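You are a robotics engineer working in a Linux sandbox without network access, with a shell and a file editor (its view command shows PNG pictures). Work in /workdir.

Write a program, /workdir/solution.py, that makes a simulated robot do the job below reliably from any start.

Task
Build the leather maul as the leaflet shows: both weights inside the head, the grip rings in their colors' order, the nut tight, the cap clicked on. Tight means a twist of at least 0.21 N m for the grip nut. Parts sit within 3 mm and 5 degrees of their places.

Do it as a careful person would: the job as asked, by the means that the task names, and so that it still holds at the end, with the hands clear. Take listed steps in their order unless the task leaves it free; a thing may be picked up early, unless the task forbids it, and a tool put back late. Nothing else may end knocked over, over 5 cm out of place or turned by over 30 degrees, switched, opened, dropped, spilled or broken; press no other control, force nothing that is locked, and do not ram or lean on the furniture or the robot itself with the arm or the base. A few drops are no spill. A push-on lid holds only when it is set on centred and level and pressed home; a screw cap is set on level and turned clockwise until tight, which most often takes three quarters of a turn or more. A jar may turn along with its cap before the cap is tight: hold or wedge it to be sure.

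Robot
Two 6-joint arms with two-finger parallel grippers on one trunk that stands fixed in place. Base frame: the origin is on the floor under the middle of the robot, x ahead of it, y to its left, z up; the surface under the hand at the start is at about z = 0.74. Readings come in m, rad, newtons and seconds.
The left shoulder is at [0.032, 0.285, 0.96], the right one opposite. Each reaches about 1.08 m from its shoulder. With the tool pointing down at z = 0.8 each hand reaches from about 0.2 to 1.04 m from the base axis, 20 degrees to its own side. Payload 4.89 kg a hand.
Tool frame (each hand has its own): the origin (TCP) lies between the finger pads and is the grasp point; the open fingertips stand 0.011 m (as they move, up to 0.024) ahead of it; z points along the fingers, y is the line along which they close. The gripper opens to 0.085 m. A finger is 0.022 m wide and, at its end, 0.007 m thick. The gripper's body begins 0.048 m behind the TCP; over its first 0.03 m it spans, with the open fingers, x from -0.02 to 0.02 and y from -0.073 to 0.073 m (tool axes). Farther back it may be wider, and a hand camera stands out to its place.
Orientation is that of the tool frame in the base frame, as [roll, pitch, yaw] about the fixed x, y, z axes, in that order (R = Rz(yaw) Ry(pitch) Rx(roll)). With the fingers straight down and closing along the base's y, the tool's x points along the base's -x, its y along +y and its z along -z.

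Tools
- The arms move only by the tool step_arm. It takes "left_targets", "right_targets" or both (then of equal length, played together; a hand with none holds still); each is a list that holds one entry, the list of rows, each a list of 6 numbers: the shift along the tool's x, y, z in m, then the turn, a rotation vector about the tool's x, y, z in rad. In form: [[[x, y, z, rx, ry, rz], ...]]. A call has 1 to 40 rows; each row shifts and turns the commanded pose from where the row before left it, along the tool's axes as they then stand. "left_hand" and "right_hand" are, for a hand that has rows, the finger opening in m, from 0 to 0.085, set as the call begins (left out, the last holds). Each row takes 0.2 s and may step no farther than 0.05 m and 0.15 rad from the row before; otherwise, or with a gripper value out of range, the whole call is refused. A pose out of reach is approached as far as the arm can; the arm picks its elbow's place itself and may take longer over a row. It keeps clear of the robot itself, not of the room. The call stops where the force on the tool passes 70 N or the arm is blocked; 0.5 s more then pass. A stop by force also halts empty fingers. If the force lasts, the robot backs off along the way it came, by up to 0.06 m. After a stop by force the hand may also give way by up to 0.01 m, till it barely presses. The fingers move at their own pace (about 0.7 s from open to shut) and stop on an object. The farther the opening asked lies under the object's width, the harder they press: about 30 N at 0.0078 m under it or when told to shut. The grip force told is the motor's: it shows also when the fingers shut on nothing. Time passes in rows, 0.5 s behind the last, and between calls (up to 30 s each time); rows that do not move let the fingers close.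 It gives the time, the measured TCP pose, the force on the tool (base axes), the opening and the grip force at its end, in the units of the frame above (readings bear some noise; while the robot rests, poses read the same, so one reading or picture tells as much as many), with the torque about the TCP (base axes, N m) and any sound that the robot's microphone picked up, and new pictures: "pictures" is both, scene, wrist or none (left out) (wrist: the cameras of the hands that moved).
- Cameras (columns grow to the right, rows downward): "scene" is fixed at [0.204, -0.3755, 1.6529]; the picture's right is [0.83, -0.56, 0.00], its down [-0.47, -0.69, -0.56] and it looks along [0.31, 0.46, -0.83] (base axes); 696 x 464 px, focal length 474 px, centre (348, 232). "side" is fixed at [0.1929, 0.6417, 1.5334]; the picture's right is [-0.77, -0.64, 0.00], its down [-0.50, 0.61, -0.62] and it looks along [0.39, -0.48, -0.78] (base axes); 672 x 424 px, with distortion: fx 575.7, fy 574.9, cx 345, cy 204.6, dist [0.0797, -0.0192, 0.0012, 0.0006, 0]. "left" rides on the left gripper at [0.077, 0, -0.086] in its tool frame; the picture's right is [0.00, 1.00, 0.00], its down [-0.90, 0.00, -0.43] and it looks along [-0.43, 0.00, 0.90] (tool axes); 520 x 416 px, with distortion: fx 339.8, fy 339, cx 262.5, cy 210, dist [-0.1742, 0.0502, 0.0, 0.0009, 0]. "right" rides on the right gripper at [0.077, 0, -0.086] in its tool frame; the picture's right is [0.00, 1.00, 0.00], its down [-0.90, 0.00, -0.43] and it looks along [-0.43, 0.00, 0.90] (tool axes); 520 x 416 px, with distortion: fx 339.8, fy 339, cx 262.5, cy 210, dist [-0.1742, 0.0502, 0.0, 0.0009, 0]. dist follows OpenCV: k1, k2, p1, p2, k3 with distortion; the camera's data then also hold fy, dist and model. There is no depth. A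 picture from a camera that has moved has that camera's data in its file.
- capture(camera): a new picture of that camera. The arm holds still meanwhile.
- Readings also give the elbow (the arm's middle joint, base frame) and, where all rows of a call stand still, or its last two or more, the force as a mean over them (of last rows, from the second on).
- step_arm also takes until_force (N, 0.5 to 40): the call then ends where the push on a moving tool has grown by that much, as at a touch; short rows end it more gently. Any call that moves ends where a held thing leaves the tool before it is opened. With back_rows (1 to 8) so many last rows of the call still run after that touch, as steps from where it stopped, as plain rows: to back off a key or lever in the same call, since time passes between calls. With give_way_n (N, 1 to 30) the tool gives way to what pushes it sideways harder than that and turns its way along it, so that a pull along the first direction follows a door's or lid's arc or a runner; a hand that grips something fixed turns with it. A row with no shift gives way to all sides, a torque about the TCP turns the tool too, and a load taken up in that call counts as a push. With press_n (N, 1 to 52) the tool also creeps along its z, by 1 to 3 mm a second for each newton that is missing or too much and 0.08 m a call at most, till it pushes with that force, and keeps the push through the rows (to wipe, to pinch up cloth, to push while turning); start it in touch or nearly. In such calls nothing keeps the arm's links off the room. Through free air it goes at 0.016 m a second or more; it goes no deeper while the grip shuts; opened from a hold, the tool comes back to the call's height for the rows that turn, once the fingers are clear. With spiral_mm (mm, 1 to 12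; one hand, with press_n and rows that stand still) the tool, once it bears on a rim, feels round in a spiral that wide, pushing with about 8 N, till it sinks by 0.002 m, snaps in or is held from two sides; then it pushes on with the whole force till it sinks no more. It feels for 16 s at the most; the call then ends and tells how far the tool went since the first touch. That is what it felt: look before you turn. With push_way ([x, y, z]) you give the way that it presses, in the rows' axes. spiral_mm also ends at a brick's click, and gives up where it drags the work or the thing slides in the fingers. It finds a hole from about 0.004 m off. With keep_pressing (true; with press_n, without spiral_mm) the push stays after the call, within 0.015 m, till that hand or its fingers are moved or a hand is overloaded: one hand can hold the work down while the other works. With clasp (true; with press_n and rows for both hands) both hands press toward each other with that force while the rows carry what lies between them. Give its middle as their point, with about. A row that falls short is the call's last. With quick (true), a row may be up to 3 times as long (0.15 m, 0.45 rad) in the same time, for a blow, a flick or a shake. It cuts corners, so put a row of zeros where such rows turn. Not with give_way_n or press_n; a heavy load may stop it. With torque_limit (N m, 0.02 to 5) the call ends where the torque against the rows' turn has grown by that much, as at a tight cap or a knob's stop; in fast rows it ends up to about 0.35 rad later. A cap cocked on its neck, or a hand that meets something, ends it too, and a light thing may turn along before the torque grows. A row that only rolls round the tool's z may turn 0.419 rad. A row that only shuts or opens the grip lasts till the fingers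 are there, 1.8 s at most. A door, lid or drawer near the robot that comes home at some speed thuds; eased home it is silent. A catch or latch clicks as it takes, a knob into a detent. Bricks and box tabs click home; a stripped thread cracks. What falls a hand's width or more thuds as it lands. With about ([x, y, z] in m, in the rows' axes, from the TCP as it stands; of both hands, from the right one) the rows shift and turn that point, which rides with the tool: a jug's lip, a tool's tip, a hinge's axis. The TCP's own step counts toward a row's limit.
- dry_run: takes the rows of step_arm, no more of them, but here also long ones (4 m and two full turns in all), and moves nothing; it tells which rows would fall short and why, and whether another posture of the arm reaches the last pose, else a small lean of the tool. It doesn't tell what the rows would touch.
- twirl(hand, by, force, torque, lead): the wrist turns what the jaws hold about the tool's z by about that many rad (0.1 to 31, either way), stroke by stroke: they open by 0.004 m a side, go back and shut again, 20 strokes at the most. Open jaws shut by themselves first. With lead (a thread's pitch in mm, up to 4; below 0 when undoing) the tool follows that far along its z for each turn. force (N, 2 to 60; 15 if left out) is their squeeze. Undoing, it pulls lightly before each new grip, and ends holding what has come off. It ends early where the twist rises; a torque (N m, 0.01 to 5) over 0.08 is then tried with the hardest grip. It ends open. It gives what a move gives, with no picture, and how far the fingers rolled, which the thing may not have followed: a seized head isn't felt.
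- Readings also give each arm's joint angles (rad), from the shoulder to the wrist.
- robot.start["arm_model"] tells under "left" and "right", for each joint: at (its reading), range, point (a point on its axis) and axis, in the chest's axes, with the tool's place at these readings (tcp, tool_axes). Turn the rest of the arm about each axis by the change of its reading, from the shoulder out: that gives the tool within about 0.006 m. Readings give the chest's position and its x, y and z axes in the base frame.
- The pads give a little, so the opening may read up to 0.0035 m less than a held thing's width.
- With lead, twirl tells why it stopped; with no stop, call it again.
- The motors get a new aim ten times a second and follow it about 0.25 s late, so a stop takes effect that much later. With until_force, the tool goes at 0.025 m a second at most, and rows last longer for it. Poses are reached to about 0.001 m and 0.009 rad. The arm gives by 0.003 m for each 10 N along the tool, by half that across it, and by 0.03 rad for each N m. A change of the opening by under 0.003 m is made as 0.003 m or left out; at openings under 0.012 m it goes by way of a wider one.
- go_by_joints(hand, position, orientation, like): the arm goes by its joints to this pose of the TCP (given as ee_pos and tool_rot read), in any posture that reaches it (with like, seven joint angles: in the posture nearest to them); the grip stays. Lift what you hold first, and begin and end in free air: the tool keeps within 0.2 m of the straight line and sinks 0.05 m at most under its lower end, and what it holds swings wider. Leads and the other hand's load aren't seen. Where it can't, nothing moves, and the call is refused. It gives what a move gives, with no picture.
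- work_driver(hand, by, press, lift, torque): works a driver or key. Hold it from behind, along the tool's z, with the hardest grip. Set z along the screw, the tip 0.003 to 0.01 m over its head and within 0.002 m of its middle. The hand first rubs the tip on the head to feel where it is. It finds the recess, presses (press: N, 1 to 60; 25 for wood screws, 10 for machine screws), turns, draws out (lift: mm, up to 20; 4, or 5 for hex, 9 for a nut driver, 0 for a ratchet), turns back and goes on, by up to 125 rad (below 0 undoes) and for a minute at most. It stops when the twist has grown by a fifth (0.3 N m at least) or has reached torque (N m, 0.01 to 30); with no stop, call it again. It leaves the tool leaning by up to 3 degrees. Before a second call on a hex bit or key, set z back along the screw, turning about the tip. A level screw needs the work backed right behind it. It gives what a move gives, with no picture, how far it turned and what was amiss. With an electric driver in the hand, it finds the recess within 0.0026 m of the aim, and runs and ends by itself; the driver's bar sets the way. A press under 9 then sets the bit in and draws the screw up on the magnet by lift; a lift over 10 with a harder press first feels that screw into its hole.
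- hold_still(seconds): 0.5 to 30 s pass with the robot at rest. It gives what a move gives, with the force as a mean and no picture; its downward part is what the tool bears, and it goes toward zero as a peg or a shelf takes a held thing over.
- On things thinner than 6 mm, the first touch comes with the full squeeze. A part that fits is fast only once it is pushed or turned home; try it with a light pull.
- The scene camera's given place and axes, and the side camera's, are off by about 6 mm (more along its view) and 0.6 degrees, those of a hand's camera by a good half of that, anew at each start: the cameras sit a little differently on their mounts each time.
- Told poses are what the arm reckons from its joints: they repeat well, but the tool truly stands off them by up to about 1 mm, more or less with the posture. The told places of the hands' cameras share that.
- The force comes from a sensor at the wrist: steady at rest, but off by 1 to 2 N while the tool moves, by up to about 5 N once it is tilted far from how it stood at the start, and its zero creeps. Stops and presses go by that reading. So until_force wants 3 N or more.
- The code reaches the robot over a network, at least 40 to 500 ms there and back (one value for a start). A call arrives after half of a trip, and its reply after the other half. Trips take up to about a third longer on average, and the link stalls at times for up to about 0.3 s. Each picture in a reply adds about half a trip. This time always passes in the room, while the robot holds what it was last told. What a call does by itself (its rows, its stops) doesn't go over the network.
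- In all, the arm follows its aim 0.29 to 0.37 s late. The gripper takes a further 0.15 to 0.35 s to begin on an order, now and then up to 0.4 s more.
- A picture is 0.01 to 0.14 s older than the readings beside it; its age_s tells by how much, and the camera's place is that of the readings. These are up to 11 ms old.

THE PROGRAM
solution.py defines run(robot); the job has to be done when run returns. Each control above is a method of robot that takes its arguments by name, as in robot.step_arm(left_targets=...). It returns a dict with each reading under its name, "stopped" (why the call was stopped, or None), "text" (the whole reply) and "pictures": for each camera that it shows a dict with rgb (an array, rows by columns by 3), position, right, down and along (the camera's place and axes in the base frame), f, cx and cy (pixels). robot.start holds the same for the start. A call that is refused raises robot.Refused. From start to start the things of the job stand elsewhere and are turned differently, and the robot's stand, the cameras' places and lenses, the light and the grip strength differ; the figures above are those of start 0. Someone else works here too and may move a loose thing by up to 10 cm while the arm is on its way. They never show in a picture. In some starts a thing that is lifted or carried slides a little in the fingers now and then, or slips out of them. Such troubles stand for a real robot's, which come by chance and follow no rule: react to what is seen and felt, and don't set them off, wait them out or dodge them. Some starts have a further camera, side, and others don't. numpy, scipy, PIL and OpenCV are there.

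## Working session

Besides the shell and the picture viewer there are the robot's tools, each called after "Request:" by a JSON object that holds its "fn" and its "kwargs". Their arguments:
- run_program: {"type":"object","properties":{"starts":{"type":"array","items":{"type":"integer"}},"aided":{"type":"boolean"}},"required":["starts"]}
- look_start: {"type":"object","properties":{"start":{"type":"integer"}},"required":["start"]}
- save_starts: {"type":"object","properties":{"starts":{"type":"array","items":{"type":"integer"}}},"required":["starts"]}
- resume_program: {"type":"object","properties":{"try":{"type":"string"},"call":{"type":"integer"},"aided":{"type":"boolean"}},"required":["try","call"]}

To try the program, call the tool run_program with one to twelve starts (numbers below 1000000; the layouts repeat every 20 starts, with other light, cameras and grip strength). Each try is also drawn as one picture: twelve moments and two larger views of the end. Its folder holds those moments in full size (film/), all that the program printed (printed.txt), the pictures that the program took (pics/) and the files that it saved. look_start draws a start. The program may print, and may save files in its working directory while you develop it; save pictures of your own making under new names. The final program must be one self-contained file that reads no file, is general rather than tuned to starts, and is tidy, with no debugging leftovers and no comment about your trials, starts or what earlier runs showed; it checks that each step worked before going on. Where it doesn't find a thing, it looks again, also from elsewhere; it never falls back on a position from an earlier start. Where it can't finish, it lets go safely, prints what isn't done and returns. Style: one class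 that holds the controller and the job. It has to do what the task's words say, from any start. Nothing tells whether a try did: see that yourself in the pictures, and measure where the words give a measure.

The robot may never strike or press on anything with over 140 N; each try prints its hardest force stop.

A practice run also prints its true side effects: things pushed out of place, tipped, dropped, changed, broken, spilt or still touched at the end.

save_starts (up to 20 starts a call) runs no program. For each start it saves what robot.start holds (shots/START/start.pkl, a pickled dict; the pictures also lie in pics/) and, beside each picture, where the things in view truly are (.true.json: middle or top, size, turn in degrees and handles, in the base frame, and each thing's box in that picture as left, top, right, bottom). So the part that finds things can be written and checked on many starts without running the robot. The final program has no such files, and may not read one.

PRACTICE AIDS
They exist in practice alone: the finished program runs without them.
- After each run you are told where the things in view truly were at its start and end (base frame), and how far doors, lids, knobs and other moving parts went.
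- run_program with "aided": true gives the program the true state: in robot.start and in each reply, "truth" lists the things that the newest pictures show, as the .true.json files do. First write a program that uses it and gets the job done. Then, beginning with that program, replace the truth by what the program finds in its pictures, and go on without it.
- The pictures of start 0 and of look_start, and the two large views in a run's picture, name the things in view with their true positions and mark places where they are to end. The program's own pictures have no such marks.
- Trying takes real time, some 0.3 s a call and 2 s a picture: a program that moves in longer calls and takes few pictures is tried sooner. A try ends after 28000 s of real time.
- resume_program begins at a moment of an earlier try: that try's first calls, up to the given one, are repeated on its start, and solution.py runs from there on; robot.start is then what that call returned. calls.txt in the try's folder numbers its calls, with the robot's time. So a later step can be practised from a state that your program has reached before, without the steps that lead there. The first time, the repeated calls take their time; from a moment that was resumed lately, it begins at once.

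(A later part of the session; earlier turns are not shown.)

View /workdir/tmp/leaf0.png

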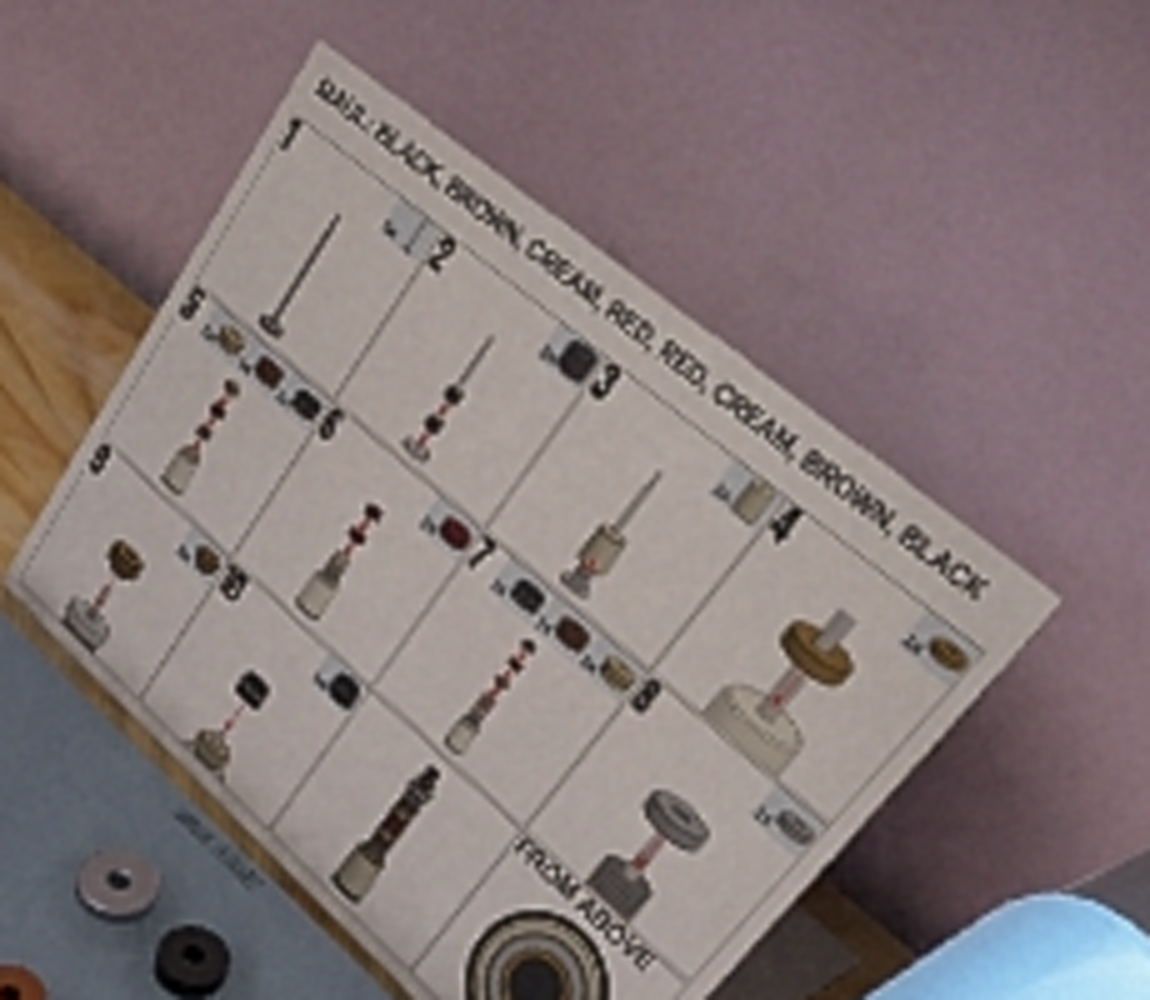

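View /workdir/tmp/scene_0.png

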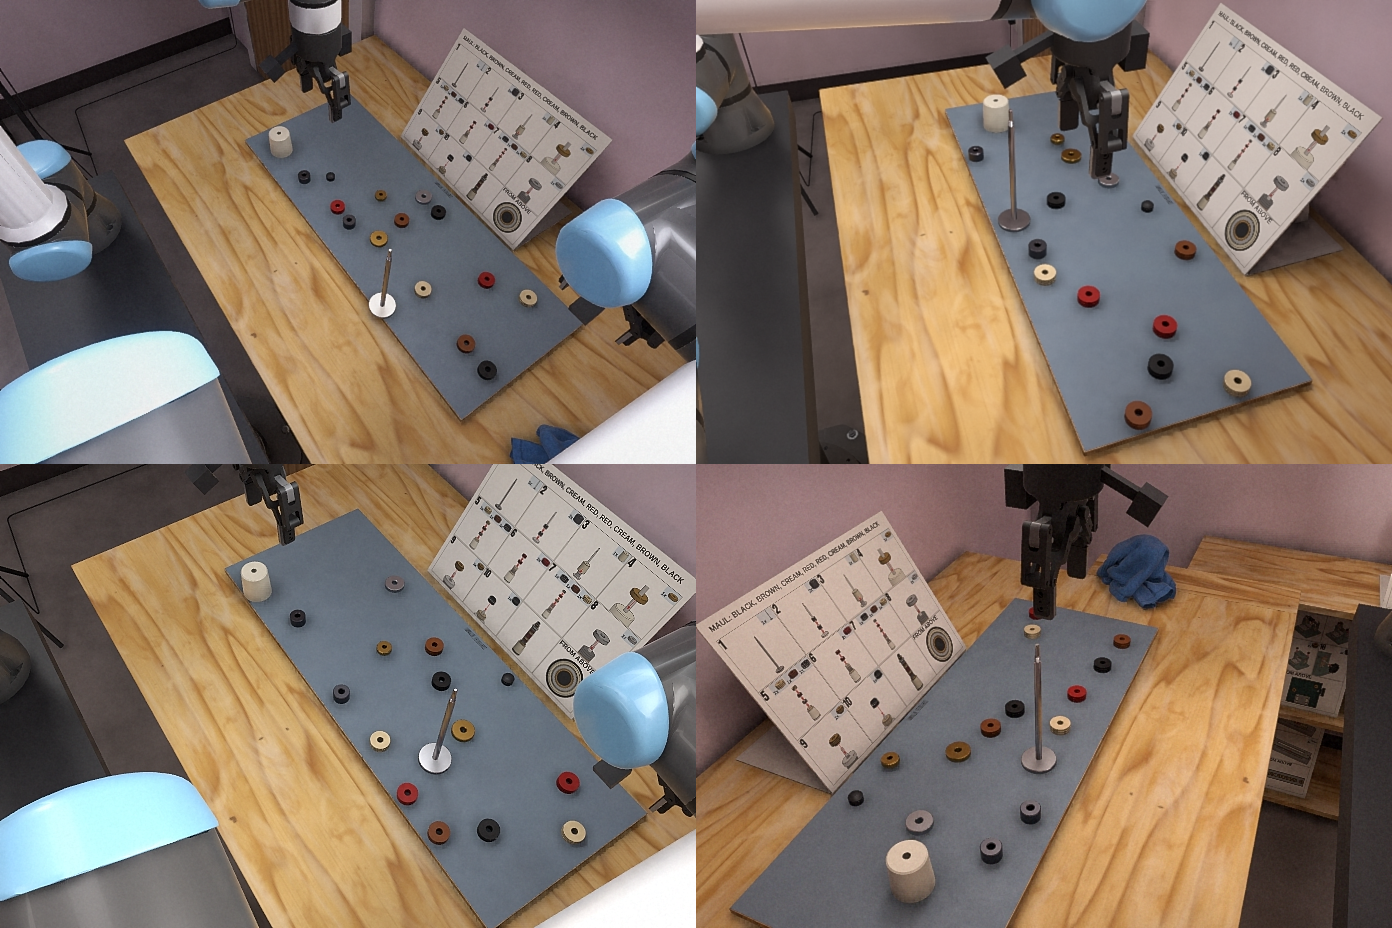

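View /workdir/tmp/scene_4.png

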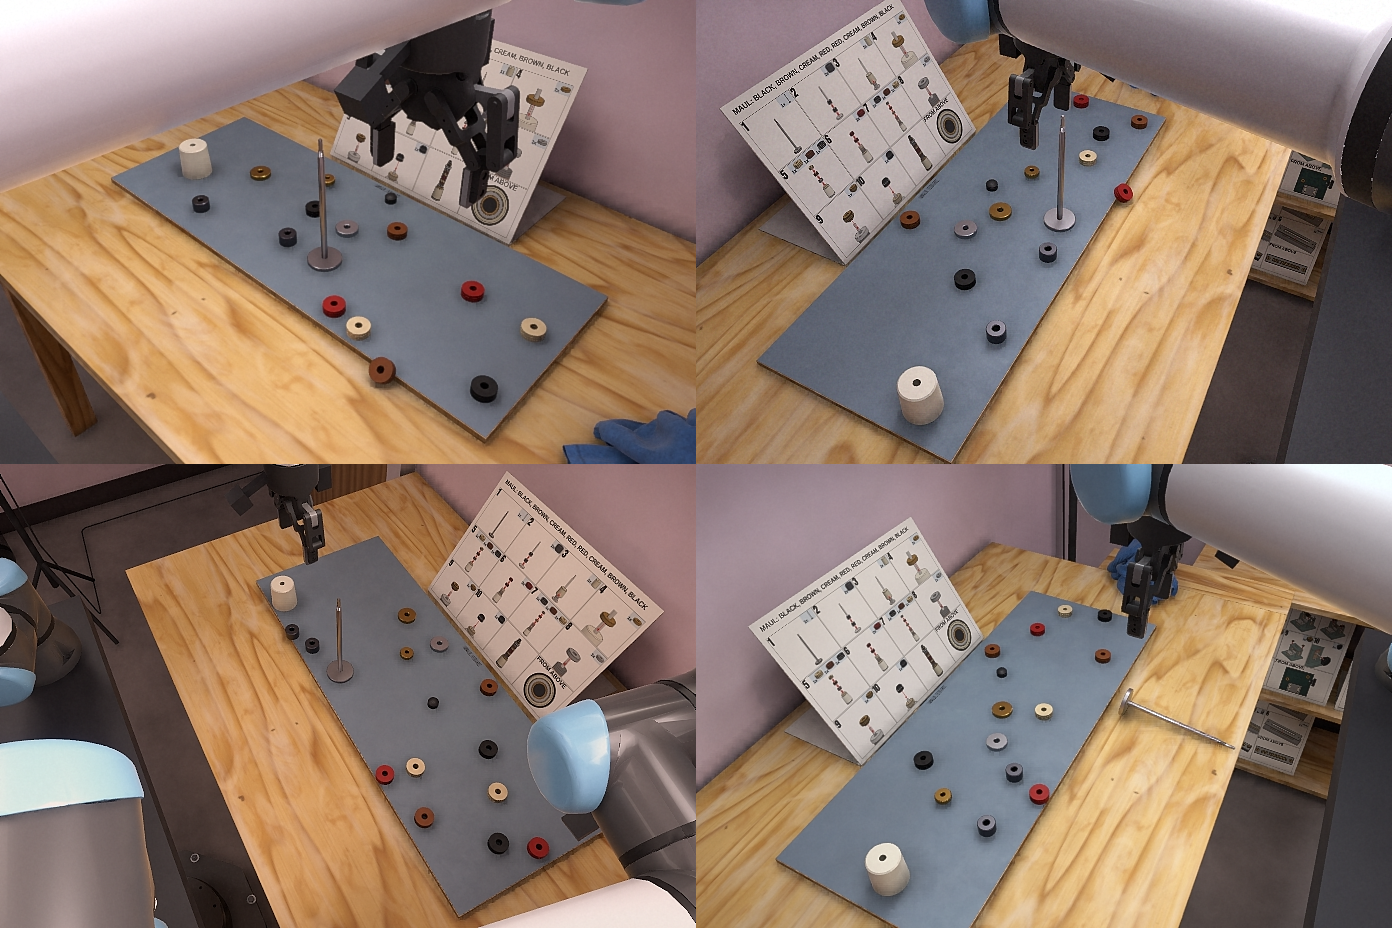

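View /workdir/tmp/scene_8.png

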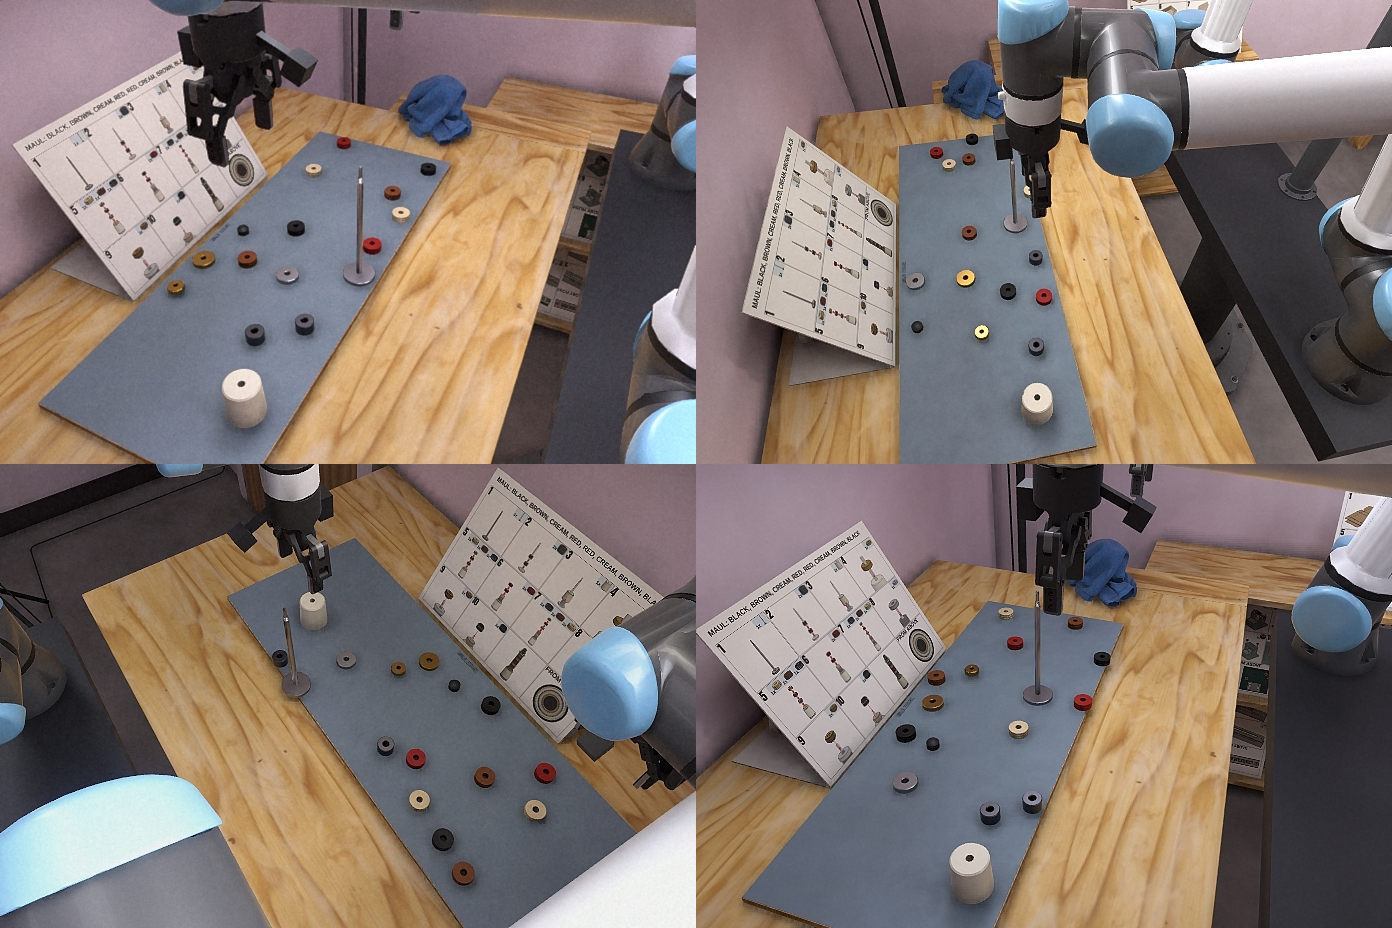

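View /workdir/tmp/scene_12.png

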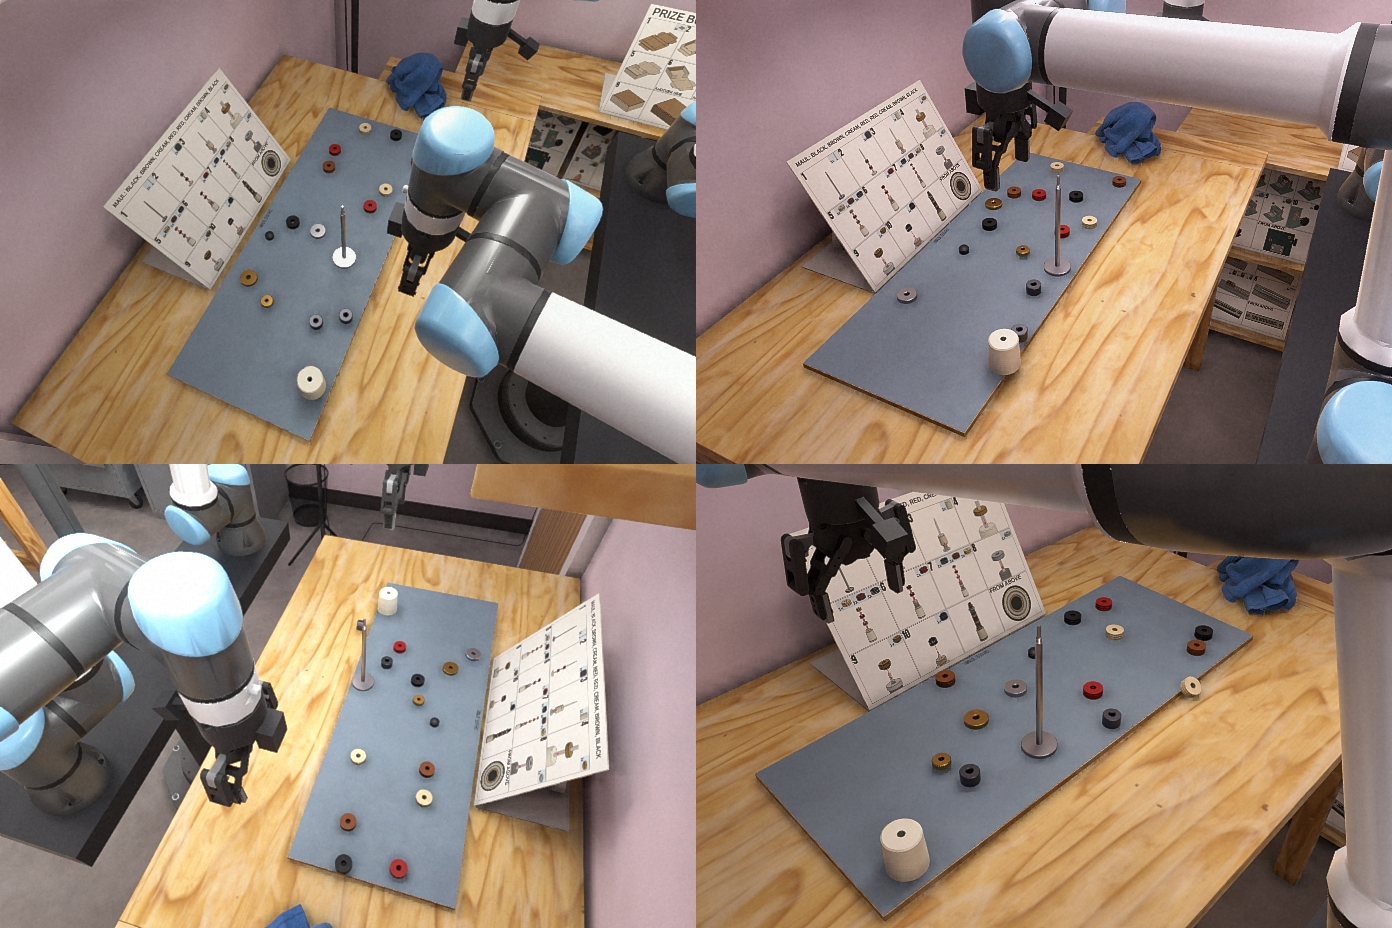

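View /workdir/tmp/scene_16.png

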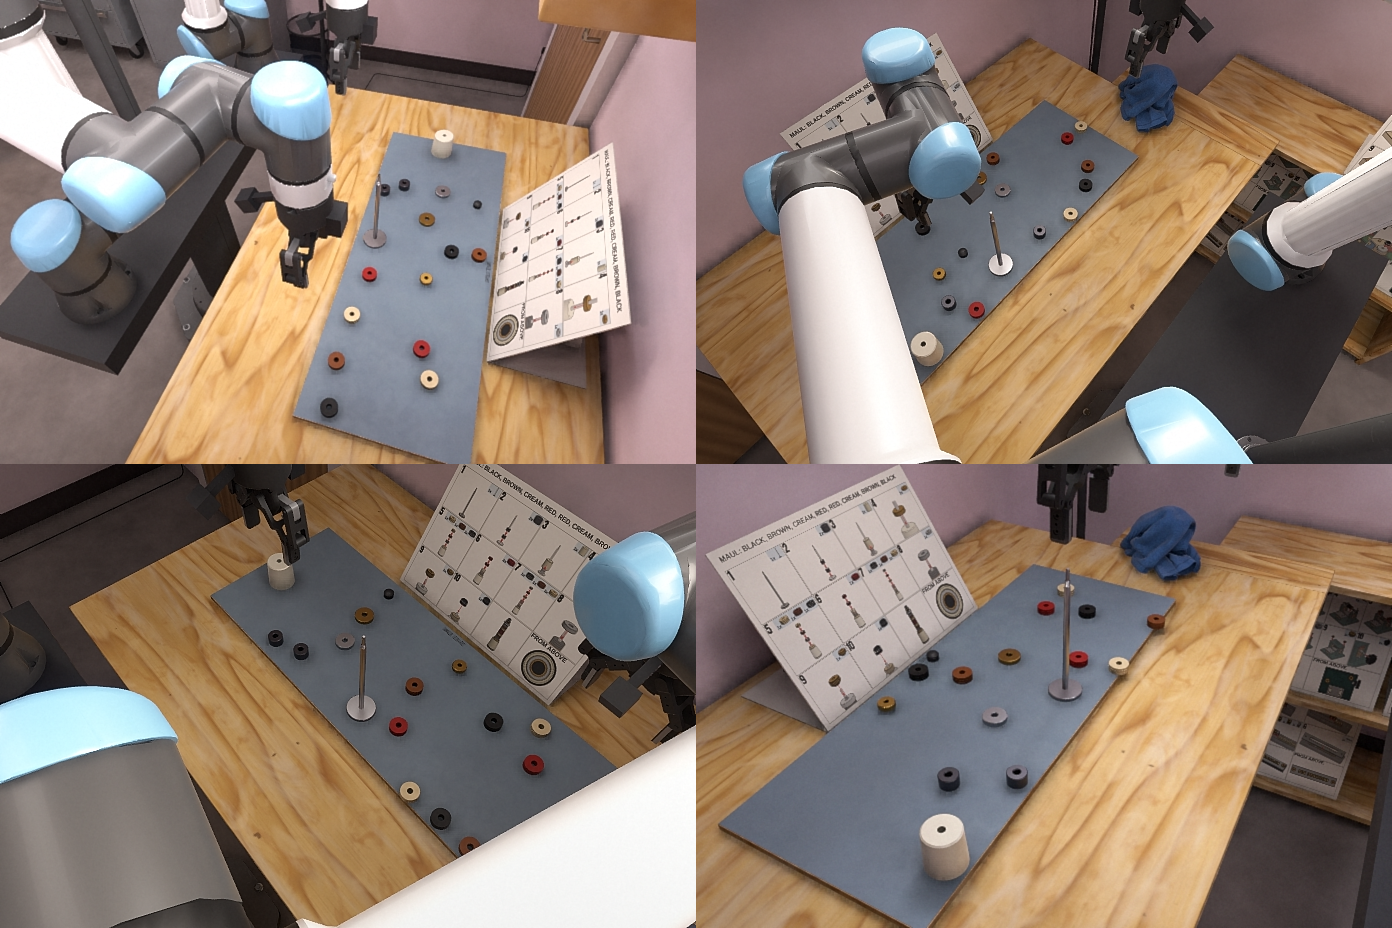

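```bash
cd /workdir; cat > tmp/lay.py <<'E'
import json,glob,pickle,numpy as np
for i in range(20):
    th={}
    for f in glob.glob(f'shots/{i}/pics/*.true.json'):
        for t in json.load(open(f))['things']:
            th[(t['name'],tuple(t['centre']))]=t
    d=pickle.load(open(f'shots/{i}/start.pkl','rb'))
    print('start',i,len(th),list(d['pictures']),d['left_ee_pos'],d['right_ee_pos'],d['chest position'],np.round(d['chest axes'][0],3))
    for (n,c),t in sorted(th.items()):
        if n in('maul core','maul head') or t['tilt']!=0 or abs(t['foot_top_z'][0]-0.752)>0.0015:
            print('   ',n,c,t['size'],t['yaw'],t['tilt'],t['foot_top_z'])
    P=np.array([c[:2] for n,c in th]); D=np.linalg.norm(P[:,None]-P[None],axis=2)+np.eye(len(P))
    k=np.unravel_index(D.argmin(),D.shape); L=list(th)
    print('    x',P[:,0].min(),P[:,0].max(),'y',P[:,1].min(),P[:,1].max(),'mind',D.min().round(3),L[k[0]][0],L[k[1]][0])
E
python3 tmp/lay.py
```

```text
start 0 16 ['scene', 'right', 'left', 'side'] [0.5283, 0.1869, 1.0912] [0.6144, -0.3387, 1.0834] [-0.0, -0.0002, 0.96] [1. 0. 0.]
    maul core (0.495, -0.071, 0.863) [0.056, 0.056, 0.222] -81.0 0 [0.752, 0.974]
    maul head (0.542, 0.423, 0.782) [0.055, 0.055, 0.06] 48.0 0 [0.752, 0.812]
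    x 0.495 0.751 y -0.29 0.423 mind 0.052 maul weight red grip ring
start 1 16 ['scene', 'right', 'left', 'side'] [0.5246, 0.1986, 1.0961] [0.5148, -0.2214, 1.0883] [0.0, 0.0, 0.96] [1. 0. 0.]
    maul core (0.511, 0.051, 0.863) [0.056, 0.056, 0.222] -177.0 0 [0.752, 0.974]
    maul head (0.564, 0.355, 0.782) [0.055, 0.055, 0.06] 68.0 0 [0.752, 0.812]
    x 0.495 0.754 y -0.361 0.355 mind 0.056 maul weight cream grip ring
start 2 16 ['scene', 'right', 'left', 'side'] [0.5269, 0.19, 1.0965] [0.6895, -0.3388, 1.0472] [0.0, -0.0001, 0.9602] [1. 0. 0.]
    maul core (0.63, -0.118, 0.863) [0.056, 0.056, 0.222] -104.0 0 [0.752, 0.974]
    maul head (0.558, 0.367, 0.782) [0.055, 0.055, 0.06] -99.0 0 [0.752, 0.812]
    x 0.553 0.836 y -0.338 0.367 mind 0.074 maul core brass collar
start 3 16 ['scene', 'right', 'left', 'side'] [0.5345, 0.1692, 1.1224] [0.6807, -0.3793, 1.0339] [-0.0, 0.0001, 0.9601] [1. 0. 0.]
    maul core (0.605, 0.075, 0.863) [0.056, 0.056, 0.222] -46.0 0 [0.752, 0.974]
    maul head (0.666, 0.341, 0.782) [0.055, 0.055, 0.06] 158.0 0 [0.752, 0.812]
    x 0.572 0.82 y -0.326 0.341 mind 0.062 black grip ring brown grip ring
start 4 16 ['scene', 'right', 'left', 'side'] [0.538, 0.1577, 1.0927] [0.4723, -0.3014, 1.1235] [-0.0, 0.0, 0.96] [1. 0. 0.]
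    brown grip ring (0.523, -0.224, 0.755) [0.034, 0.034, 0.014] -17.0 36 [0.738, 0.773]
    maul core (0.632, -0.011, 0.863) [0.056, 0.056, 0.222] 26.0 0 [0.752, 0.974]
    maul head (0.653, 0.352, 0.782) [0.055, 0.055, 0.06] -104.0 0 [0.752, 0.812]
    x 0.523 0.828 y -0.34 0.352 mind 0.056 red grip ring cream grip ring
start 5 16 ['scene', 'right', 'left', 'side'] [0.5595, 0.0381, 1.061] [0.4942, -0.4281, 1.054] [-0.0, 0.0, 0.9601] [1. 0. 0.]
    maul core (0.596, -0.092, 0.863) [0.056, 0.056, 0.222] 170.0 0 [0.752, 0.974]
    maul head (0.606, 0.311, 0.782) [0.055, 0.055, 0.06] 75.0 0 [0.752, 0.812]
    red grip ring (0.522, -0.209, 0.755) [0.034, 0.034, 0.014] -50.0 34 [0.736, 0.774]
    x 0.522 0.827 y -0.441 0.311 mind 0.072 brass collar end cap
start 6 16 ['scene', 'right', 'left', 'side'] [0.5334, 0.1721, 1.0979] [0.6533, -0.3975, 1.0731] [-0.0002, -0.0, 0.96] [1. 0. 0.]
    maul core (0.583, 0.134, 0.863) [0.056, 0.056, 0.222] 163.0 0 [0.752, 0.974]
    maul head (0.562, 0.365, 0.782) [0.055, 0.055, 0.06] -49.0 0 [0.752, 0.812]
    x 0.538 0.829 y -0.351 0.365 mind 0.058 maul weight maul weight
start 7 16 ['scene', 'right', 'left', 'side'] [0.4715, 0.0515, 1.1299] [0.5388, -0.3912, 1.1339] [-0.0001, -0.0001, 0.96] [1. 0. 0.]
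    maul core (0.44, -0.143, 0.756) [0.056, 0.056, 0.222] -102.0 97 [0.705, 0.807]
    maul head (0.726, 0.355, 0.782) [0.055, 0.055, 0.06] 97.0 0 [0.752, 0.812]
    x 0.44 0.866 y -0.401 0.355 mind 0.062 maul weight red grip ring
start 8 16 ['scene', 'right', 'left', 'side'] [0.5796, 0.2733, 1.1057] [0.5658, -0.214, 1.0983] [-0.0002, -0.0002, 0.9599] [1. 0. 0.]
    maul core (0.514, 0.086, 0.863) [0.056, 0.056, 0.222] 104.0 0 [0.752, 0.974]
    maul head (0.541, 0.395, 0.782) [0.055, 0.055, 0.06] 71.0 0 [0.752, 0.812]
    x 0.509 0.777 y -0.293 0.395 mind 0.074 brown grip ring cream grip ring
start 9 16 ['scene', 'right', 'left', 'side'] [0.5824, 0.1524, 1.0731] [0.5312, -0.3391, 1.0834] [0.0, 0.0001, 0.9599] [1. 0. 0.]
    maul core (0.591, -0.048, 0.863) [0.056, 0.056, 0.222] 134.0 0 [0.752, 0.974]
    maul head (0.619, 0.381, 0.782) [0.055, 0.055, 0.06] -33.0 0 [0.752, 0.812]
    x 0.539 0.824 y -0.363 0.381 mind 0.054 brown grip ring cream grip ring
start 10 16 ['scene', 'right', 'left', 'side'] [0.5286, 0.1869, 1.034] [0.6766, -0.295, 1.0572] [-0.0001, 0.0, 0.9598] [1. 0. 0.]
    maul core (0.489, 0.178, 0.863) [0.056, 0.056, 0.222] 166.0 0 [0.752, 0.974]
    maul head (0.602, 0.299, 0.782) [0.055, 0.055, 0.06] 25.0 0 [0.752, 0.812]
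    x 0.489 0.767 y -0.275 0.299 mind 0.057 maul weight red grip ring
start 11 16 ['scene', 'right', 'left', 'side'] [0.4722, 0.0429, 1.1] [0.4637, -0.4162, 1.0863] [-0.0, -0.0, 0.9599] [1. 0. 0.]
    maul core (0.578, -0.165, 0.863) [0.056, 0.056, 0.222] 18.0 0 [0.752, 0.974]
    maul head (0.529, 0.249, 0.782) [0.055, 0.055, 0.06] 155.0 0 [0.752, 0.812]
    x 0.491 0.781 y -0.434 0.249 mind 0.057 black grip ring end cap
start 12 16 ['scene', 'right', 'left', 'side'] [0.5335, 0.1728, 1.0693] [0.558, -0.2706, 1.0658] [0.0001, 0.0001, 0.96] [1. 0. 0.]
    maul core (0.711, 0.061, 0.863) [0.056, 0.056, 0.222] 170.0 0 [0.752, 0.974]
    maul head (0.659, 0.356, 0.782) [0.055, 0.055, 0.06] -71.0 0 [0.752, 0.812]
    x 0.64 0.903 y -0.352 0.356 mind 0.062 red grip ring brown grip ring
start 13 16 ['scene', 'right', 'left', 'side'] [0.5988, 0.2585, 1.1163] [0.4978, -0.2572, 1.0797] [-0.0001, -0.0001, 0.96] [1. 0. 0.]
    maul core (0.621, 0.032, 0.863) [0.056, 0.056, 0.222] 46.0 0 [0.752, 0.974]
    maul head (0.593, 0.307, 0.782) [0.055, 0.055, 0.06] 50.0 0 [0.752, 0.812]
    x 0.593 0.854 y -0.332 0.307 mind 0.061 red grip ring brown grip ring
start 14 16 ['scene', 'right', 'left', 'side'] [0.5787, 0.1666, 1.1394] [0.5261, -0.4144, 1.1252] [-0.0, -0.0002, 0.9599] [1. 0. 0.]
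    maul core (0.56, 0.024, 0.863) [0.056, 0.056, 0.222] -54.0 0 [0.752, 0.974]
    maul head (0.557, 0.298, 0.782) [0.055, 0.055, 0.06] -173.0 0 [0.752, 0.812]
    maul weight (0.503, 0.212, 0.754) [0.03, 0.03, 0.02] 93.0 90 [0.736, 0.773]
    x 0.503 0.814 y -0.413 0.298 mind 0.063 black grip ring grip nut
start 15 16 ['scene', 'right', 'left', 'side'] [0.6968, 0.3692, 1.0597] [0.5144, -0.2227, 1.1423] [-0.0001, 0.0001, 0.9601] [1. 0. 0.]
    cream grip ring (0.522, -0.109, 0.755) [0.034, 0.034, 0.014] -50.0 33 [0.736, 0.774]
    maul core (0.604, 0.175, 0.863) [0.056, 0.056, 0.222] 115.0 0 [0.752, 0.974]
    maul head (0.571, 0.445, 0.782) [0.055, 0.055, 0.06] 126.0 0 [0.752, 0.812]
    x 0.522 0.832 y -0.259 0.445 mind 0.053 maul weight grip nut
start 16 16 ['scene', 'right', 'left', 'side'] [0.473, 0.0368, 1.0999] [0.5397, -0.38, 1.0727] [0.0001, -0.0, 0.9599] [1. 0. 0.]
    maul core (0.577, -0.091, 0.863) [0.056, 0.056, 0.222] -81.0 0 [0.752, 0.974]
    maul head (0.681, 0.261, 0.782) [0.055, 0.055, 0.06] 12.0 0 [0.752, 0.812]
    x 0.563 0.823 y -0.499 0.261 mind 0.056 maul weight maul weight
start 17 16 ['scene', 'right', 'left', 'side'] [0.5565, 0.0653, 1.065] [0.4794, -0.4019, 1.103] [-0.0002, 0.0, 0.96] [1. 0. 0.]
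    maul core (0.533, -0.003, 0.863) [0.056, 0.056, 0.222] -146.0 0 [0.752, 0.974]
    maul head (0.506, 0.238, 0.782) [0.055, 0.055, 0.06] -144.0 0 [0.752, 0.812]
    x 0.496 0.762 y -0.452 0.238 mind 0.056 cream grip ring red grip ring
start 18 16 ['scene', 'right', 'left', 'side'] [0.4693, 0.0688, 1.1266] [0.616, -0.3964, 1.1271] [0.0001, 0.0001, 0.96] [1. 0. 0.]
    maul core (0.536, -0.052, 0.863) [0.056, 0.056, 0.222] -14.0 0 [0.752, 0.974]
    maul head (0.613, 0.307, 0.782) [0.055, 0.055, 0.06] -33.0 0 [0.752, 0.812]
    x 0.491 0.764 y -0.365 0.307 mind 0.062 maul weight maul weight
start 19 16 ['scene', 'right', 'left', 'side'] [0.552, 0.0981, 1.1229] [0.4877, -0.3481, 1.0633] [-0.0001, -0.0, 0.9601] [1. 0. 0.]
    maul core (0.639, -0.052, 0.863) [0.056, 0.056, 0.222] -90.0 0 [0.752, 0.974]
    maul head (0.613, 0.318, 0.782) [0.055, 0.055, 0.06] 14.0 0 [0.752, 0.812]
    x 0.582 0.885 y -0.344 0.318 mind 0.052 black grip ring end cap
```

```bash
cd /workdir; mkdir -p dev; cat > dev/base.py <<'E'
import numpy as np, cv2
from scipy.spatial.transform import Rotation as Rot

def down(yaw=0.0, tilt=0.0):
    """tool pointing down; camera on the side -x rotated by yaw; tilt>0 leans the tool so it points away from the camera side (camera goes up)"""
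    R0=np.array([[-1,0,0],[0,1,0],[0,0,-1.]])
    return Rot.from_euler('z',yaw).as_matrix()@Rot.from_euler('y',-tilt).as_matrix()@R0

class Base:
    def __init__(s, robot):
        s.robot=robot; s.last=robot.start
        s.cmd={h:s.pose(h) for h in('left','right')}
    def pose(s,h):
        return np.array(s.last[h+'_ee_pos']), Rot.from_euler('xyz',s.last[h+'_tool_rot']).as_matrix()
    def rows(s,p0,R0,p1,R1,step=0.04,turn=0.14):
        rv=Rot.from_matrix(R0.T@R1).as_rotvec()
        n=max(1,int(np.ceil(max(np.linalg.norm(p1-p0)/step,np.linalg.norm(rv)/turn))))
        out=[];R=R0
        for i in range(n):
            out.append([*(R.T@(p1-p0)/n),*(rv/n)]); R=R@Rot.from_rotvec(rv/n).as_matrix()
        return [[float(v) for v in r] for r in out]
    def move(s,h,p,R=None,step=0.04,turn=0.14,hand=None,still=0,**kw):
        p0,R0=s.cmd[h]
        p=np.array(p,float); R=R0 if R is None else R
        rows=s.rows(p0,R0,p,R,step,turn)+[[0.]*6]*still
        while rows:
            a={h+'_targets':[rows[:40]],**kw}; rows=rows[40:]
            if hand is not None: a[h+'_hand']=hand
            s.last=s.robot.step_arm(**a)
            if s.last['stopped']: break
        s.cmd[h]=(p,R) if not s.last['stopped'] else s.pose(h)
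        q,Q=s.pose(h)
        print(h,'->',p.round(4),'err',((q-p)*1000).round(1),np.degrees(Rot.from_matrix(Q@R.T).as_rotvec()).round(2),'F',s.last[h+'_force'],'open',s.last[h+'_opening'],s.last[h+'_finger_force'],'stop',s.last['stopped'],'t',s.last['time'])
        return s.last
    def truth(s,name):
        return [t for t in s.robot.start['truth'] if t['name']==name]
E
cat > dev/e1.py <<'E'
def run(robot):
    import os,time
    print(os.getcwd(), os.listdir('.'))
    print(robot.start['truth'] if not isinstance(robot.start['truth'],list) else robot.start['truth'][:2])
    print([a for a in dir(robot) if not a.startswith('_')])
    b=Base(robot)
    r=b.move('right',[0.55,-0.4,1.1],down(),pictures='wrist'); print(r['text']); print(r.keys())
    # leaflet
    b.move('left',[0.68,0.12,1.02],down(0,0.5),pictures='wrist')
    b.move('left',[0.76,0.12,0.90],down(0,0.5),pictures='wrist')
    b.move('left',[0.76,0.02,0.90],down(0,0.5),pictures='wrist')
    b.move('left',[0.78,0.02,0.96],down(0,0.5),pictures='wrist')
    b.move('left',[0.78,0.12,0.96],down(0,0.5),pictures='wrist')
    b.move('left',[0.65,0.12,1.02],down())
    for p in ([0.659,0.156,0.79],[0.594,0.274,0.79],[0.554,0.135,0.79],[0.742,0.098,0.79],[0.585,0.063,0.79],[0.542,0.423,0.84]):
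        b.move('left',[p[0],p[1],0.87],down())
        b.move('left',p,down(),pictures='wrist')
        b.move('left',[p[0],p[1],0.87],down())
    b.move('left',[0.542,0.3,1.05],down())
    b.move('left',[0.495,-0.071,1.05],down())
    b.move('left',[0.495,-0.071,0.975],down(),pictures='both')
    b.move('left',[0.535,-0.071,0.985],down(),pictures='wrist')
    b.move('left',[0.495,-0.071,1.05],down())
    b.move('left',[0.45,0.1,1.05],down(-1.0,0.8))
    b.move('left',[0.48,-0.05,0.95],down(-1.0,1.5),pictures='both')
    print(b.last['text'])
E
cat dev/base.py dev/e1.py > solution.py
```

```text
(no output)
```

Request:
{"fn": "run_program", "kwargs": {"starts": [0], "aided": true}}

```text
start 0: the program ran to its end; ended at 49 s after 32 calls; force stops 0; side effects: none; picture: runs/002_start0/film.png
truly, at the start (base frame, m): maul core middle [0.495, -0.071, 0.863], turned -81.0 degrees; maul weight middle [0.554, 0.135, 0.762], turned -6.0 degrees; maul weight middle [0.539, 0.306, 0.762], turned -35.0 degrees; maul head middle [0.542, 0.423, 0.782], turned 48.0 degrees; brass collar middle [0.585, 0.063, 0.757], turned 27.0 degrees; black grip ring middle [0.741, 0.043, 0.759], turned -74.0 degrees; brown grip ring middle [0.58, -0.229, 0.759], turned -127.0 degrees; cream grip ring middle [0.751, -0.228, 0.759], turned -105.0 degrees; red grip ring middle [0.557, 0.187, 0.759], turned 98.0 degrees; red grip ring middle [0.71, -0.149, 0.759], turned 24.0 degrees; cream grip ring middle [0.585, -0.091, 0.759], turned -90.0 degrees; brown grip ring middle [0.657, 0.073, 0.759], turned -118.0 degrees; black grip ring middle [0.578, -0.29, 0.759], turned -71.0 degrees; pommel disc middle [0.742, 0.098, 0.757], turned 88.0 degrees; grip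 nut middle [0.659, 0.156, 0.759], turned 160.0 degrees; end cap middle [0.594, 0.274, 0.76], turned -128.0 degrees
truly, at the end (base frame, m): maul core middle [0.495, -0.071, 0.863], turned -81.0 degrees; maul weight middle [0.554, 0.135, 0.762], turned -6.0 degrees; maul weight middle [0.539, 0.306, 0.762], turned -35.0 degrees; maul head middle [0.542, 0.423, 0.782], turned 48.0 degrees; brass collar middle [0.585, 0.063, 0.757], turned 27.0 degrees; black grip ring middle [0.741, 0.043, 0.759], turned -74.0 degrees; brown grip ring middle [0.58, -0.229, 0.759], turned -127.0 degrees; cream grip ring middle [0.751, -0.228, 0.759], turned -105.0 degrees; red grip ring middle [0.557, 0.187, 0.759], turned 98.0 degrees; red grip ring middle [0.71, -0.149, 0.759], turned 24.0 degrees; cream grip ring middle [0.585, -0.091, 0.759], turned -90.0 degrees; brown grip ring middle [0.657, 0.073, 0.759], turned -118.0 degrees; black grip ring middle [0.578, -0.29, 0.759], turned -71.0 degrees; pommel disc middle [0.742, 0.098, 0.757], turned 88.0 degrees; grip nut middle [0.659, 0.156, 0.759], turned 160.0 degrees; end cap middle [0.594, 0.274, 0.76], turned -128.0 degrees
one t 25.4
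left -> [0.742 0.098 0.87 ] err [ 0.5 -0.4 -0.2] [-0.09 -0.17 -0.03] F [-0.7, -0.2, 0.0] open 0.0853 0.0 stop None t 26.6
left -> [0.585 0.063 0.87 ] err [ 0.3 -0.3  0.2] [-0.09 -0.29  0.09] F [0.2, -0.2, -0.1] open 0.0853 0.0 stop None t 28.4
left -> [0.585 0.063 0.79 ] err [-0.1  0.   0.1] [-0.09 -0.06 -0.03] F [-0.1, 0.0, 0.7] open 0.0853 0.0 stop None t 29.5
left -> [0.585 0.063 0.87 ] err [ 0.4 -0.2  0.2] [-0.09 -0.17  0.09] F [-0.4, -0.3, 0.0] open 0.0853 0.0 stop None t 30.7
left -> [0.542 0.423 0.87 ] err [0.3 0.  0.3] [-0.09 -0.06 -0.03] F [-0.4, -0.5, 0.2] open 0.0853 0.1 stop None t 33.5
left -> [0.542 0.423 0.84 ] err [ 0.5 -0.2  0.5] [-0.02 -0.    0.02] F [-0.4, -0.3, 0.1] open 0.0853 0.0 stop None t 34.5
left -> [0.542 0.423 0.87 ] err [ 0.7 -0.2  0.6] [ 0.09 -0.11  0.02] F [-0.2, -0.2, 0.0] open 0.0853 0.1 stop None t 35.5
left -> [0.542 0.3   1.05 ] err [ 0.3 -0.1 -0.2] [ 0.09 -0.11  0.02] F [-0.4, -0.2, -0.1] open 0.0853 0.0 stop None t 37.4
left -> [ 0.495 -0.071  1.05 ] err [-0.5 -1.1 -0.1] [0.09 0.   0.02] F [-0.4, -0.3, 0.2] open 0.0853 0.1 stop None t 40.3
left -> [ 0.495 -0.071  0.975] err [ 0.2 -0.1 -0.4] [0.09 0.   0.02] F [-0.5, -0.3, -0.1] open 0.0853 0.1 stop None t 41.5
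left -> [ 0.535 -0.071  0.985] err [ 0.1 -0.4 -0.1] [0.09 0.11 0.02] F [-0.6, -0.2, 0.4] open 0.0853 0.2 stop None t 42.8
left -> [ 0.495 -0.071  1.05 ] err [ 0.2 -0.6  0. ] [-0.02 -0.11  0.02] F [-0.8, 0.0, -0.1] open 0.0853 0.1 stop None t 44.1
left -> [0.45 0.1  1.05] err [ 0.5 -0.4  0.3] [ 0.08 -0.02 -0.08] F [0.1, -1.0, -1.4] open 0.0853 0.1 stop None t 46.7
left -> [ 0.48 -0.05  0.95] err [-0.2 -0.6  0.2] [0.13 0.01 0.11] F [1.1, -0.5, -1.3] open 0.0853 0.0 stop None t 48.6
time: 48.6
left_ee_pos: [0.4798, -0.0506, 0.9502]
left_tool_rot: [3.126, 1.498, 2.128]
left_force: [1.1, -0.5, -1.3]
left_wrist_torque: [-0.16, -0.05, 0.01]
left_opening: 0.0853
left_finger_force: 0.0
left_joint angles: [0.4, 0.799, 0.0, 2.197, 4.477, 0.972, -0.051]
left_elbow: [0.3381, 0.2949, 1.2559]
right_ee_pos: [0.5498, -0.4002, 1.1002]
right_tool_rot: [3.14, 0.001, 3.142]
right_force: [-0.1, 0.3, 0.0]
right_wrist_torque: [-0.01, 0.0, 0.0]
right_opening: 0.0853
right_finger_force: 0.1
right_joint angles: [-0.237, -0.044, 0.0, 1.723, 1.681, 1.569, -0.237]
right_elbow: [0.044, -0.4089, 1.385]
left joints allow a turn about the tool's z of: [2.967, -2.967]
chest position: [-0.0001, -0.0002, 0.96]
chest axes: [[1.0, -0.0001, 0.0001], [0.0001, 1.0, 0.0], [-0.0001, 0.0, 1.0]]
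```

```bash
cd /workdir; ls runs/002_start0 runs/002_start0/pics | head -80; head -c 3500 runs/002_start0/printed.txt; cat runs/002_start0/calls.txt | head -8
```

```text
runs/002_start0:
calls.txt
film
film.png
pics
printed.txt
solution.py

runs/002_start0/pics:
000_left.json
000_left.png
000_right.json
000_right.png
000_scene.json
000_scene.png
000_side.json
000_side.png
001_right.json
001_right.png
002_left.json
002_left.png
003_left.json
003_left.png
004_left.json
004_left.png
006_left.json
006_left.png
007_left.json
007_left.png
011_left.json
011_left.png
014_left.json
014_left.png
018_left.json
018_left.png
022_left.json
022_left.png
026_left.json
026_left.png
030_left.json
030_left.png
035_left.json
035_left.png
035_scene.json
035_scene.png
036_left.json
036_left.png
040_left.json
040_left.png
040_scene.json
040_scene.png
/workdir/runs/002_start0 ['.link', 'solution.py', 'printed.txt', 'pics']
[{'name': 'maul core', 'centre': [0.495, -0.071, 0.863], 'size': [0.056, 0.056, 0.222], 'yaw': -81.0, 'tilt': 0, 'foot_top_z': [0.752, 0.974]}, {'name': 'maul weight', 'centre': [0.554, 0.135, 0.762], 'size': [0.03, 0.03, 0.02], 'yaw': -6.0, 'tilt': 0, 'foot_top_z': [0.752, 0.772]}]
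['Refused', 'start']
right -> [ 0.55 -0.4   1.1 ] err [-0.4 -0.2  0.3] [ 0.21 -0.23  0.02] F [0.0, -0.1, 0.1] open 0.0853 0.0 stop None t 1.4
time: 1.4
left_ee_pos: [0.5283, 0.1868, 1.0912]
left_tool_rot: [-3.141, 0.0, -3.14]
left_force: [0.1, 0.0, 0.2]
left_wrist_torque: [0.01, 0.01, 0.0]
left_opening: 0.0853
left_finger_force: 0.1
left_joint angles: [0.202, 0.04, 0.0, 1.662, 1.702, 1.571, 0.204]
left_elbow: [0.0749, 0.4101, 1.385]
right_ee_pos: [0.5496, -0.4002, 1.1003]
right_tool_rot: [3.138, 0.004, 3.142]
right_force: [0.0, -0.1, 0.1]
right_wrist_torque: [0.04, 0.02, -0.01]
right_opening: 0.0853
right_finger_force: 0.0
right_joint angles: [-0.239, -0.045, 0.0, 1.724, 1.682, 1.567, -0.239]
right_elbow: [0.043, -0.4091, 1.3851]
right joints allow a turn about the tool's z of: [3.142, -2.793]
chest position: [-0.0, -0.0002, 0.96]
chest axes: [[1.0, -0.0001, 0.0], [0.0001, 1.0, 0.0], [0.0, 0.0, 1.0]]
dict_keys(['stopped', 'text', 'time', 'left_ee_pos', 'left_tool_rot', 'left_force', 'left_wrist_torque', 'left_opening', 'left_finger_force', 'left_joint angles', 'left_elbow', 'right_ee_pos', 'right_tool_rot', 'right_force', 'right_wrist_torque', 'right_opening', 'right_finger_force', 'right_joint angles', 'right_elbow', "right joints allow a turn about the tool's z of", 'chest position', 'chest axes', 'truth', 'pictures'])
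left -> [0.68 0.12 1.02] err [-0.6 -0.2 -0.5] [ 0.02  0.06 -0.19] F [0.4, 0.2, 0.1] open 0.0853 0.0 stop None t 3.4
left -> [0.76 0.12 0.9 ] err [ 0.4 -0.4  1. ] [ 0.02 -0.06 -0.19] F [0.3, 0.1, -0.1] open 0.0853 0.1 stop None t 5.0
left -> [0.76 0.02 0.9 ] err [-0.2 -0.6  0. ] [ 0.08 -0.06 -0.16] F [0.5, 0.0, -0.2] open 0.0853 0.0 stop None t 6.4
left -> [0.78 0.02 0.96] err [0.7 0.2 0.6] [ 0.02  0.06 -0.19] F [0.6, 0.0, -0.7] open 0.0853 0.1 stop None t 7.6
left -> [0.78 0.12 0.96] err [ 0.5 -0.4  0.2] [-0.08 -0.17 -0.25] F [0.8, -0.3, -0.7] open 0.0853 0.1 stop None t 9.0
left -> [0.65 0.12 1.02] err [ 0.1 -0.1  0.4] [-0.09 -0.34  0.09] F [-0.4, -0.1, 0.2] open 0.0853 0.0 stop None t 10.7
left -> [0.659 0.156 0.87 ] err [0.7 0.1 0.4] [-0.21 -0.11 -0.02] F [0.0, 0.2, 0.4] open 0.0853 0.1 stop None t 12.3
left -> [0.659 0.156 0.79 ] err [ 0.6 -0.1  0.2] [-0.09 -0.11 -0.02] F [-0.3, 0.3, 0.4] open 0.0853 0.1 stop None t 13.4
left -> [0.659 0.156 0.87 ] err [ 0.8  0.1 -0.2] [-0.09 -0.17 -0.02] F [-0.1, 0.0, -0.1] open 0.0853 0.1 stop None t 14.6
left -> [0.594 0.274 0.87 ] err [-0.1  0.   0.2] [-0.32 -0.17 -0.02] F [0.0, -0.2, 0.4] open 0.0853 0.1 stop None t 16.2
left -> [0.594 0.274 0.79 ] err [ 0.7 -0.4  0.3] [-0.09 -0.11 -0.02] F [-0.4, -0.3, 0.7] open 0.0853 0.0 stop None t 17.4
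left -> [0.594 0.274 0.87 ] err [ 0.5 -0.3 -0.2] [-0.09 -0.17 -0.02] F [-0.6, -0.2, 0.0] open 0.0853 0.2 stop None t 18.6
left -> [0.554 0.135 0.87 ] err [ 0.3 -0.5  0.5] [ 0.03 -0.17  0.09] F [-0.4, -0.2, 0.6] open 0.0853 0.0 stop None t 20.1
left -> [0.554 0.135 0.79 ] err [ 0.6 -0.4  0.3] [-0.09  0.   -0.02] F [-0.6, -0.3, 0.3] open 0.0853 0.0 stop None t 21.3
left -> [0.554 0.135 0.87 ] err [ 0.3 -0.5  0.1] [-0.15 -0.23  0.09] F [-0.1, -0.3, -0.2] open 0.0853 0.0 stop None t 22.5
left ->1 1.4 s step_arm
2 3.4 s step_arm
3 5.0 s step_arm
4 6.4 s step_arm
5 7.6 s step_arm
6 9.0 s step_arm
7 10.7 s step_arm
8 12.3 s step_arm
```

```bash
cd /workdir; cat > dev/mont.py <<'E'
import sys,cv2,numpy as np
def mont(files,out,cols=3,scale=1.0,crop=None):
    ims=[]
    for f in files:
        im=cv2.imread(f) if isinstance(f,str) else f
        if crop: im=im[crop[1]:crop[3],crop[0]:crop[2]]
        im=cv2.resize(im,None,fx=scale,fy=scale,interpolation=cv2.INTER_CUBIC if scale>1 else cv2.INTER_AREA)
        if isinstance(f,str): cv2.putText(im,f.split('/')[-1][:-4],(3,12),0,0.4,(0,255,255),1)
        ims.append(im)
    H=max(i.shape[0] for i in ims);W=max(i.shape[1] for i in ims)
    rows=(len(ims)+cols-1)//cols
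    o=np.zeros((rows*H,cols*W,3),np.uint8)
    for k,i in enumerate(ims): o[k//cols*H:k//cols*H+i.shape[0],k%cols*W:k%cols*W+i.shape[1]]=i
    cv2.imwrite(out,o)
if __name__=='__main__':
    out,cols,scale=sys.argv[1],int(sys.argv[2]),float(sys.argv[3]); fs=sys.argv[4:]; crop=None
    if ',' in fs[0]: crop=[int(v) for v in fs[0].split(',')]; fs=fs[1:]
    mont(fs,out,cols,scale,crop)
E
P=runs/002_start0/pics; python3 dev/mont.py tmp/a.png 2 1.4 $P/003_left.png $P/004_left.png $P/006_left.png $P/007_left.png;  python3 dev/mont.py tmp/b.png 3 1 $P/0{11,14,18,22,26,30,35,36,40}_left.png
```

```text
(no output)
```

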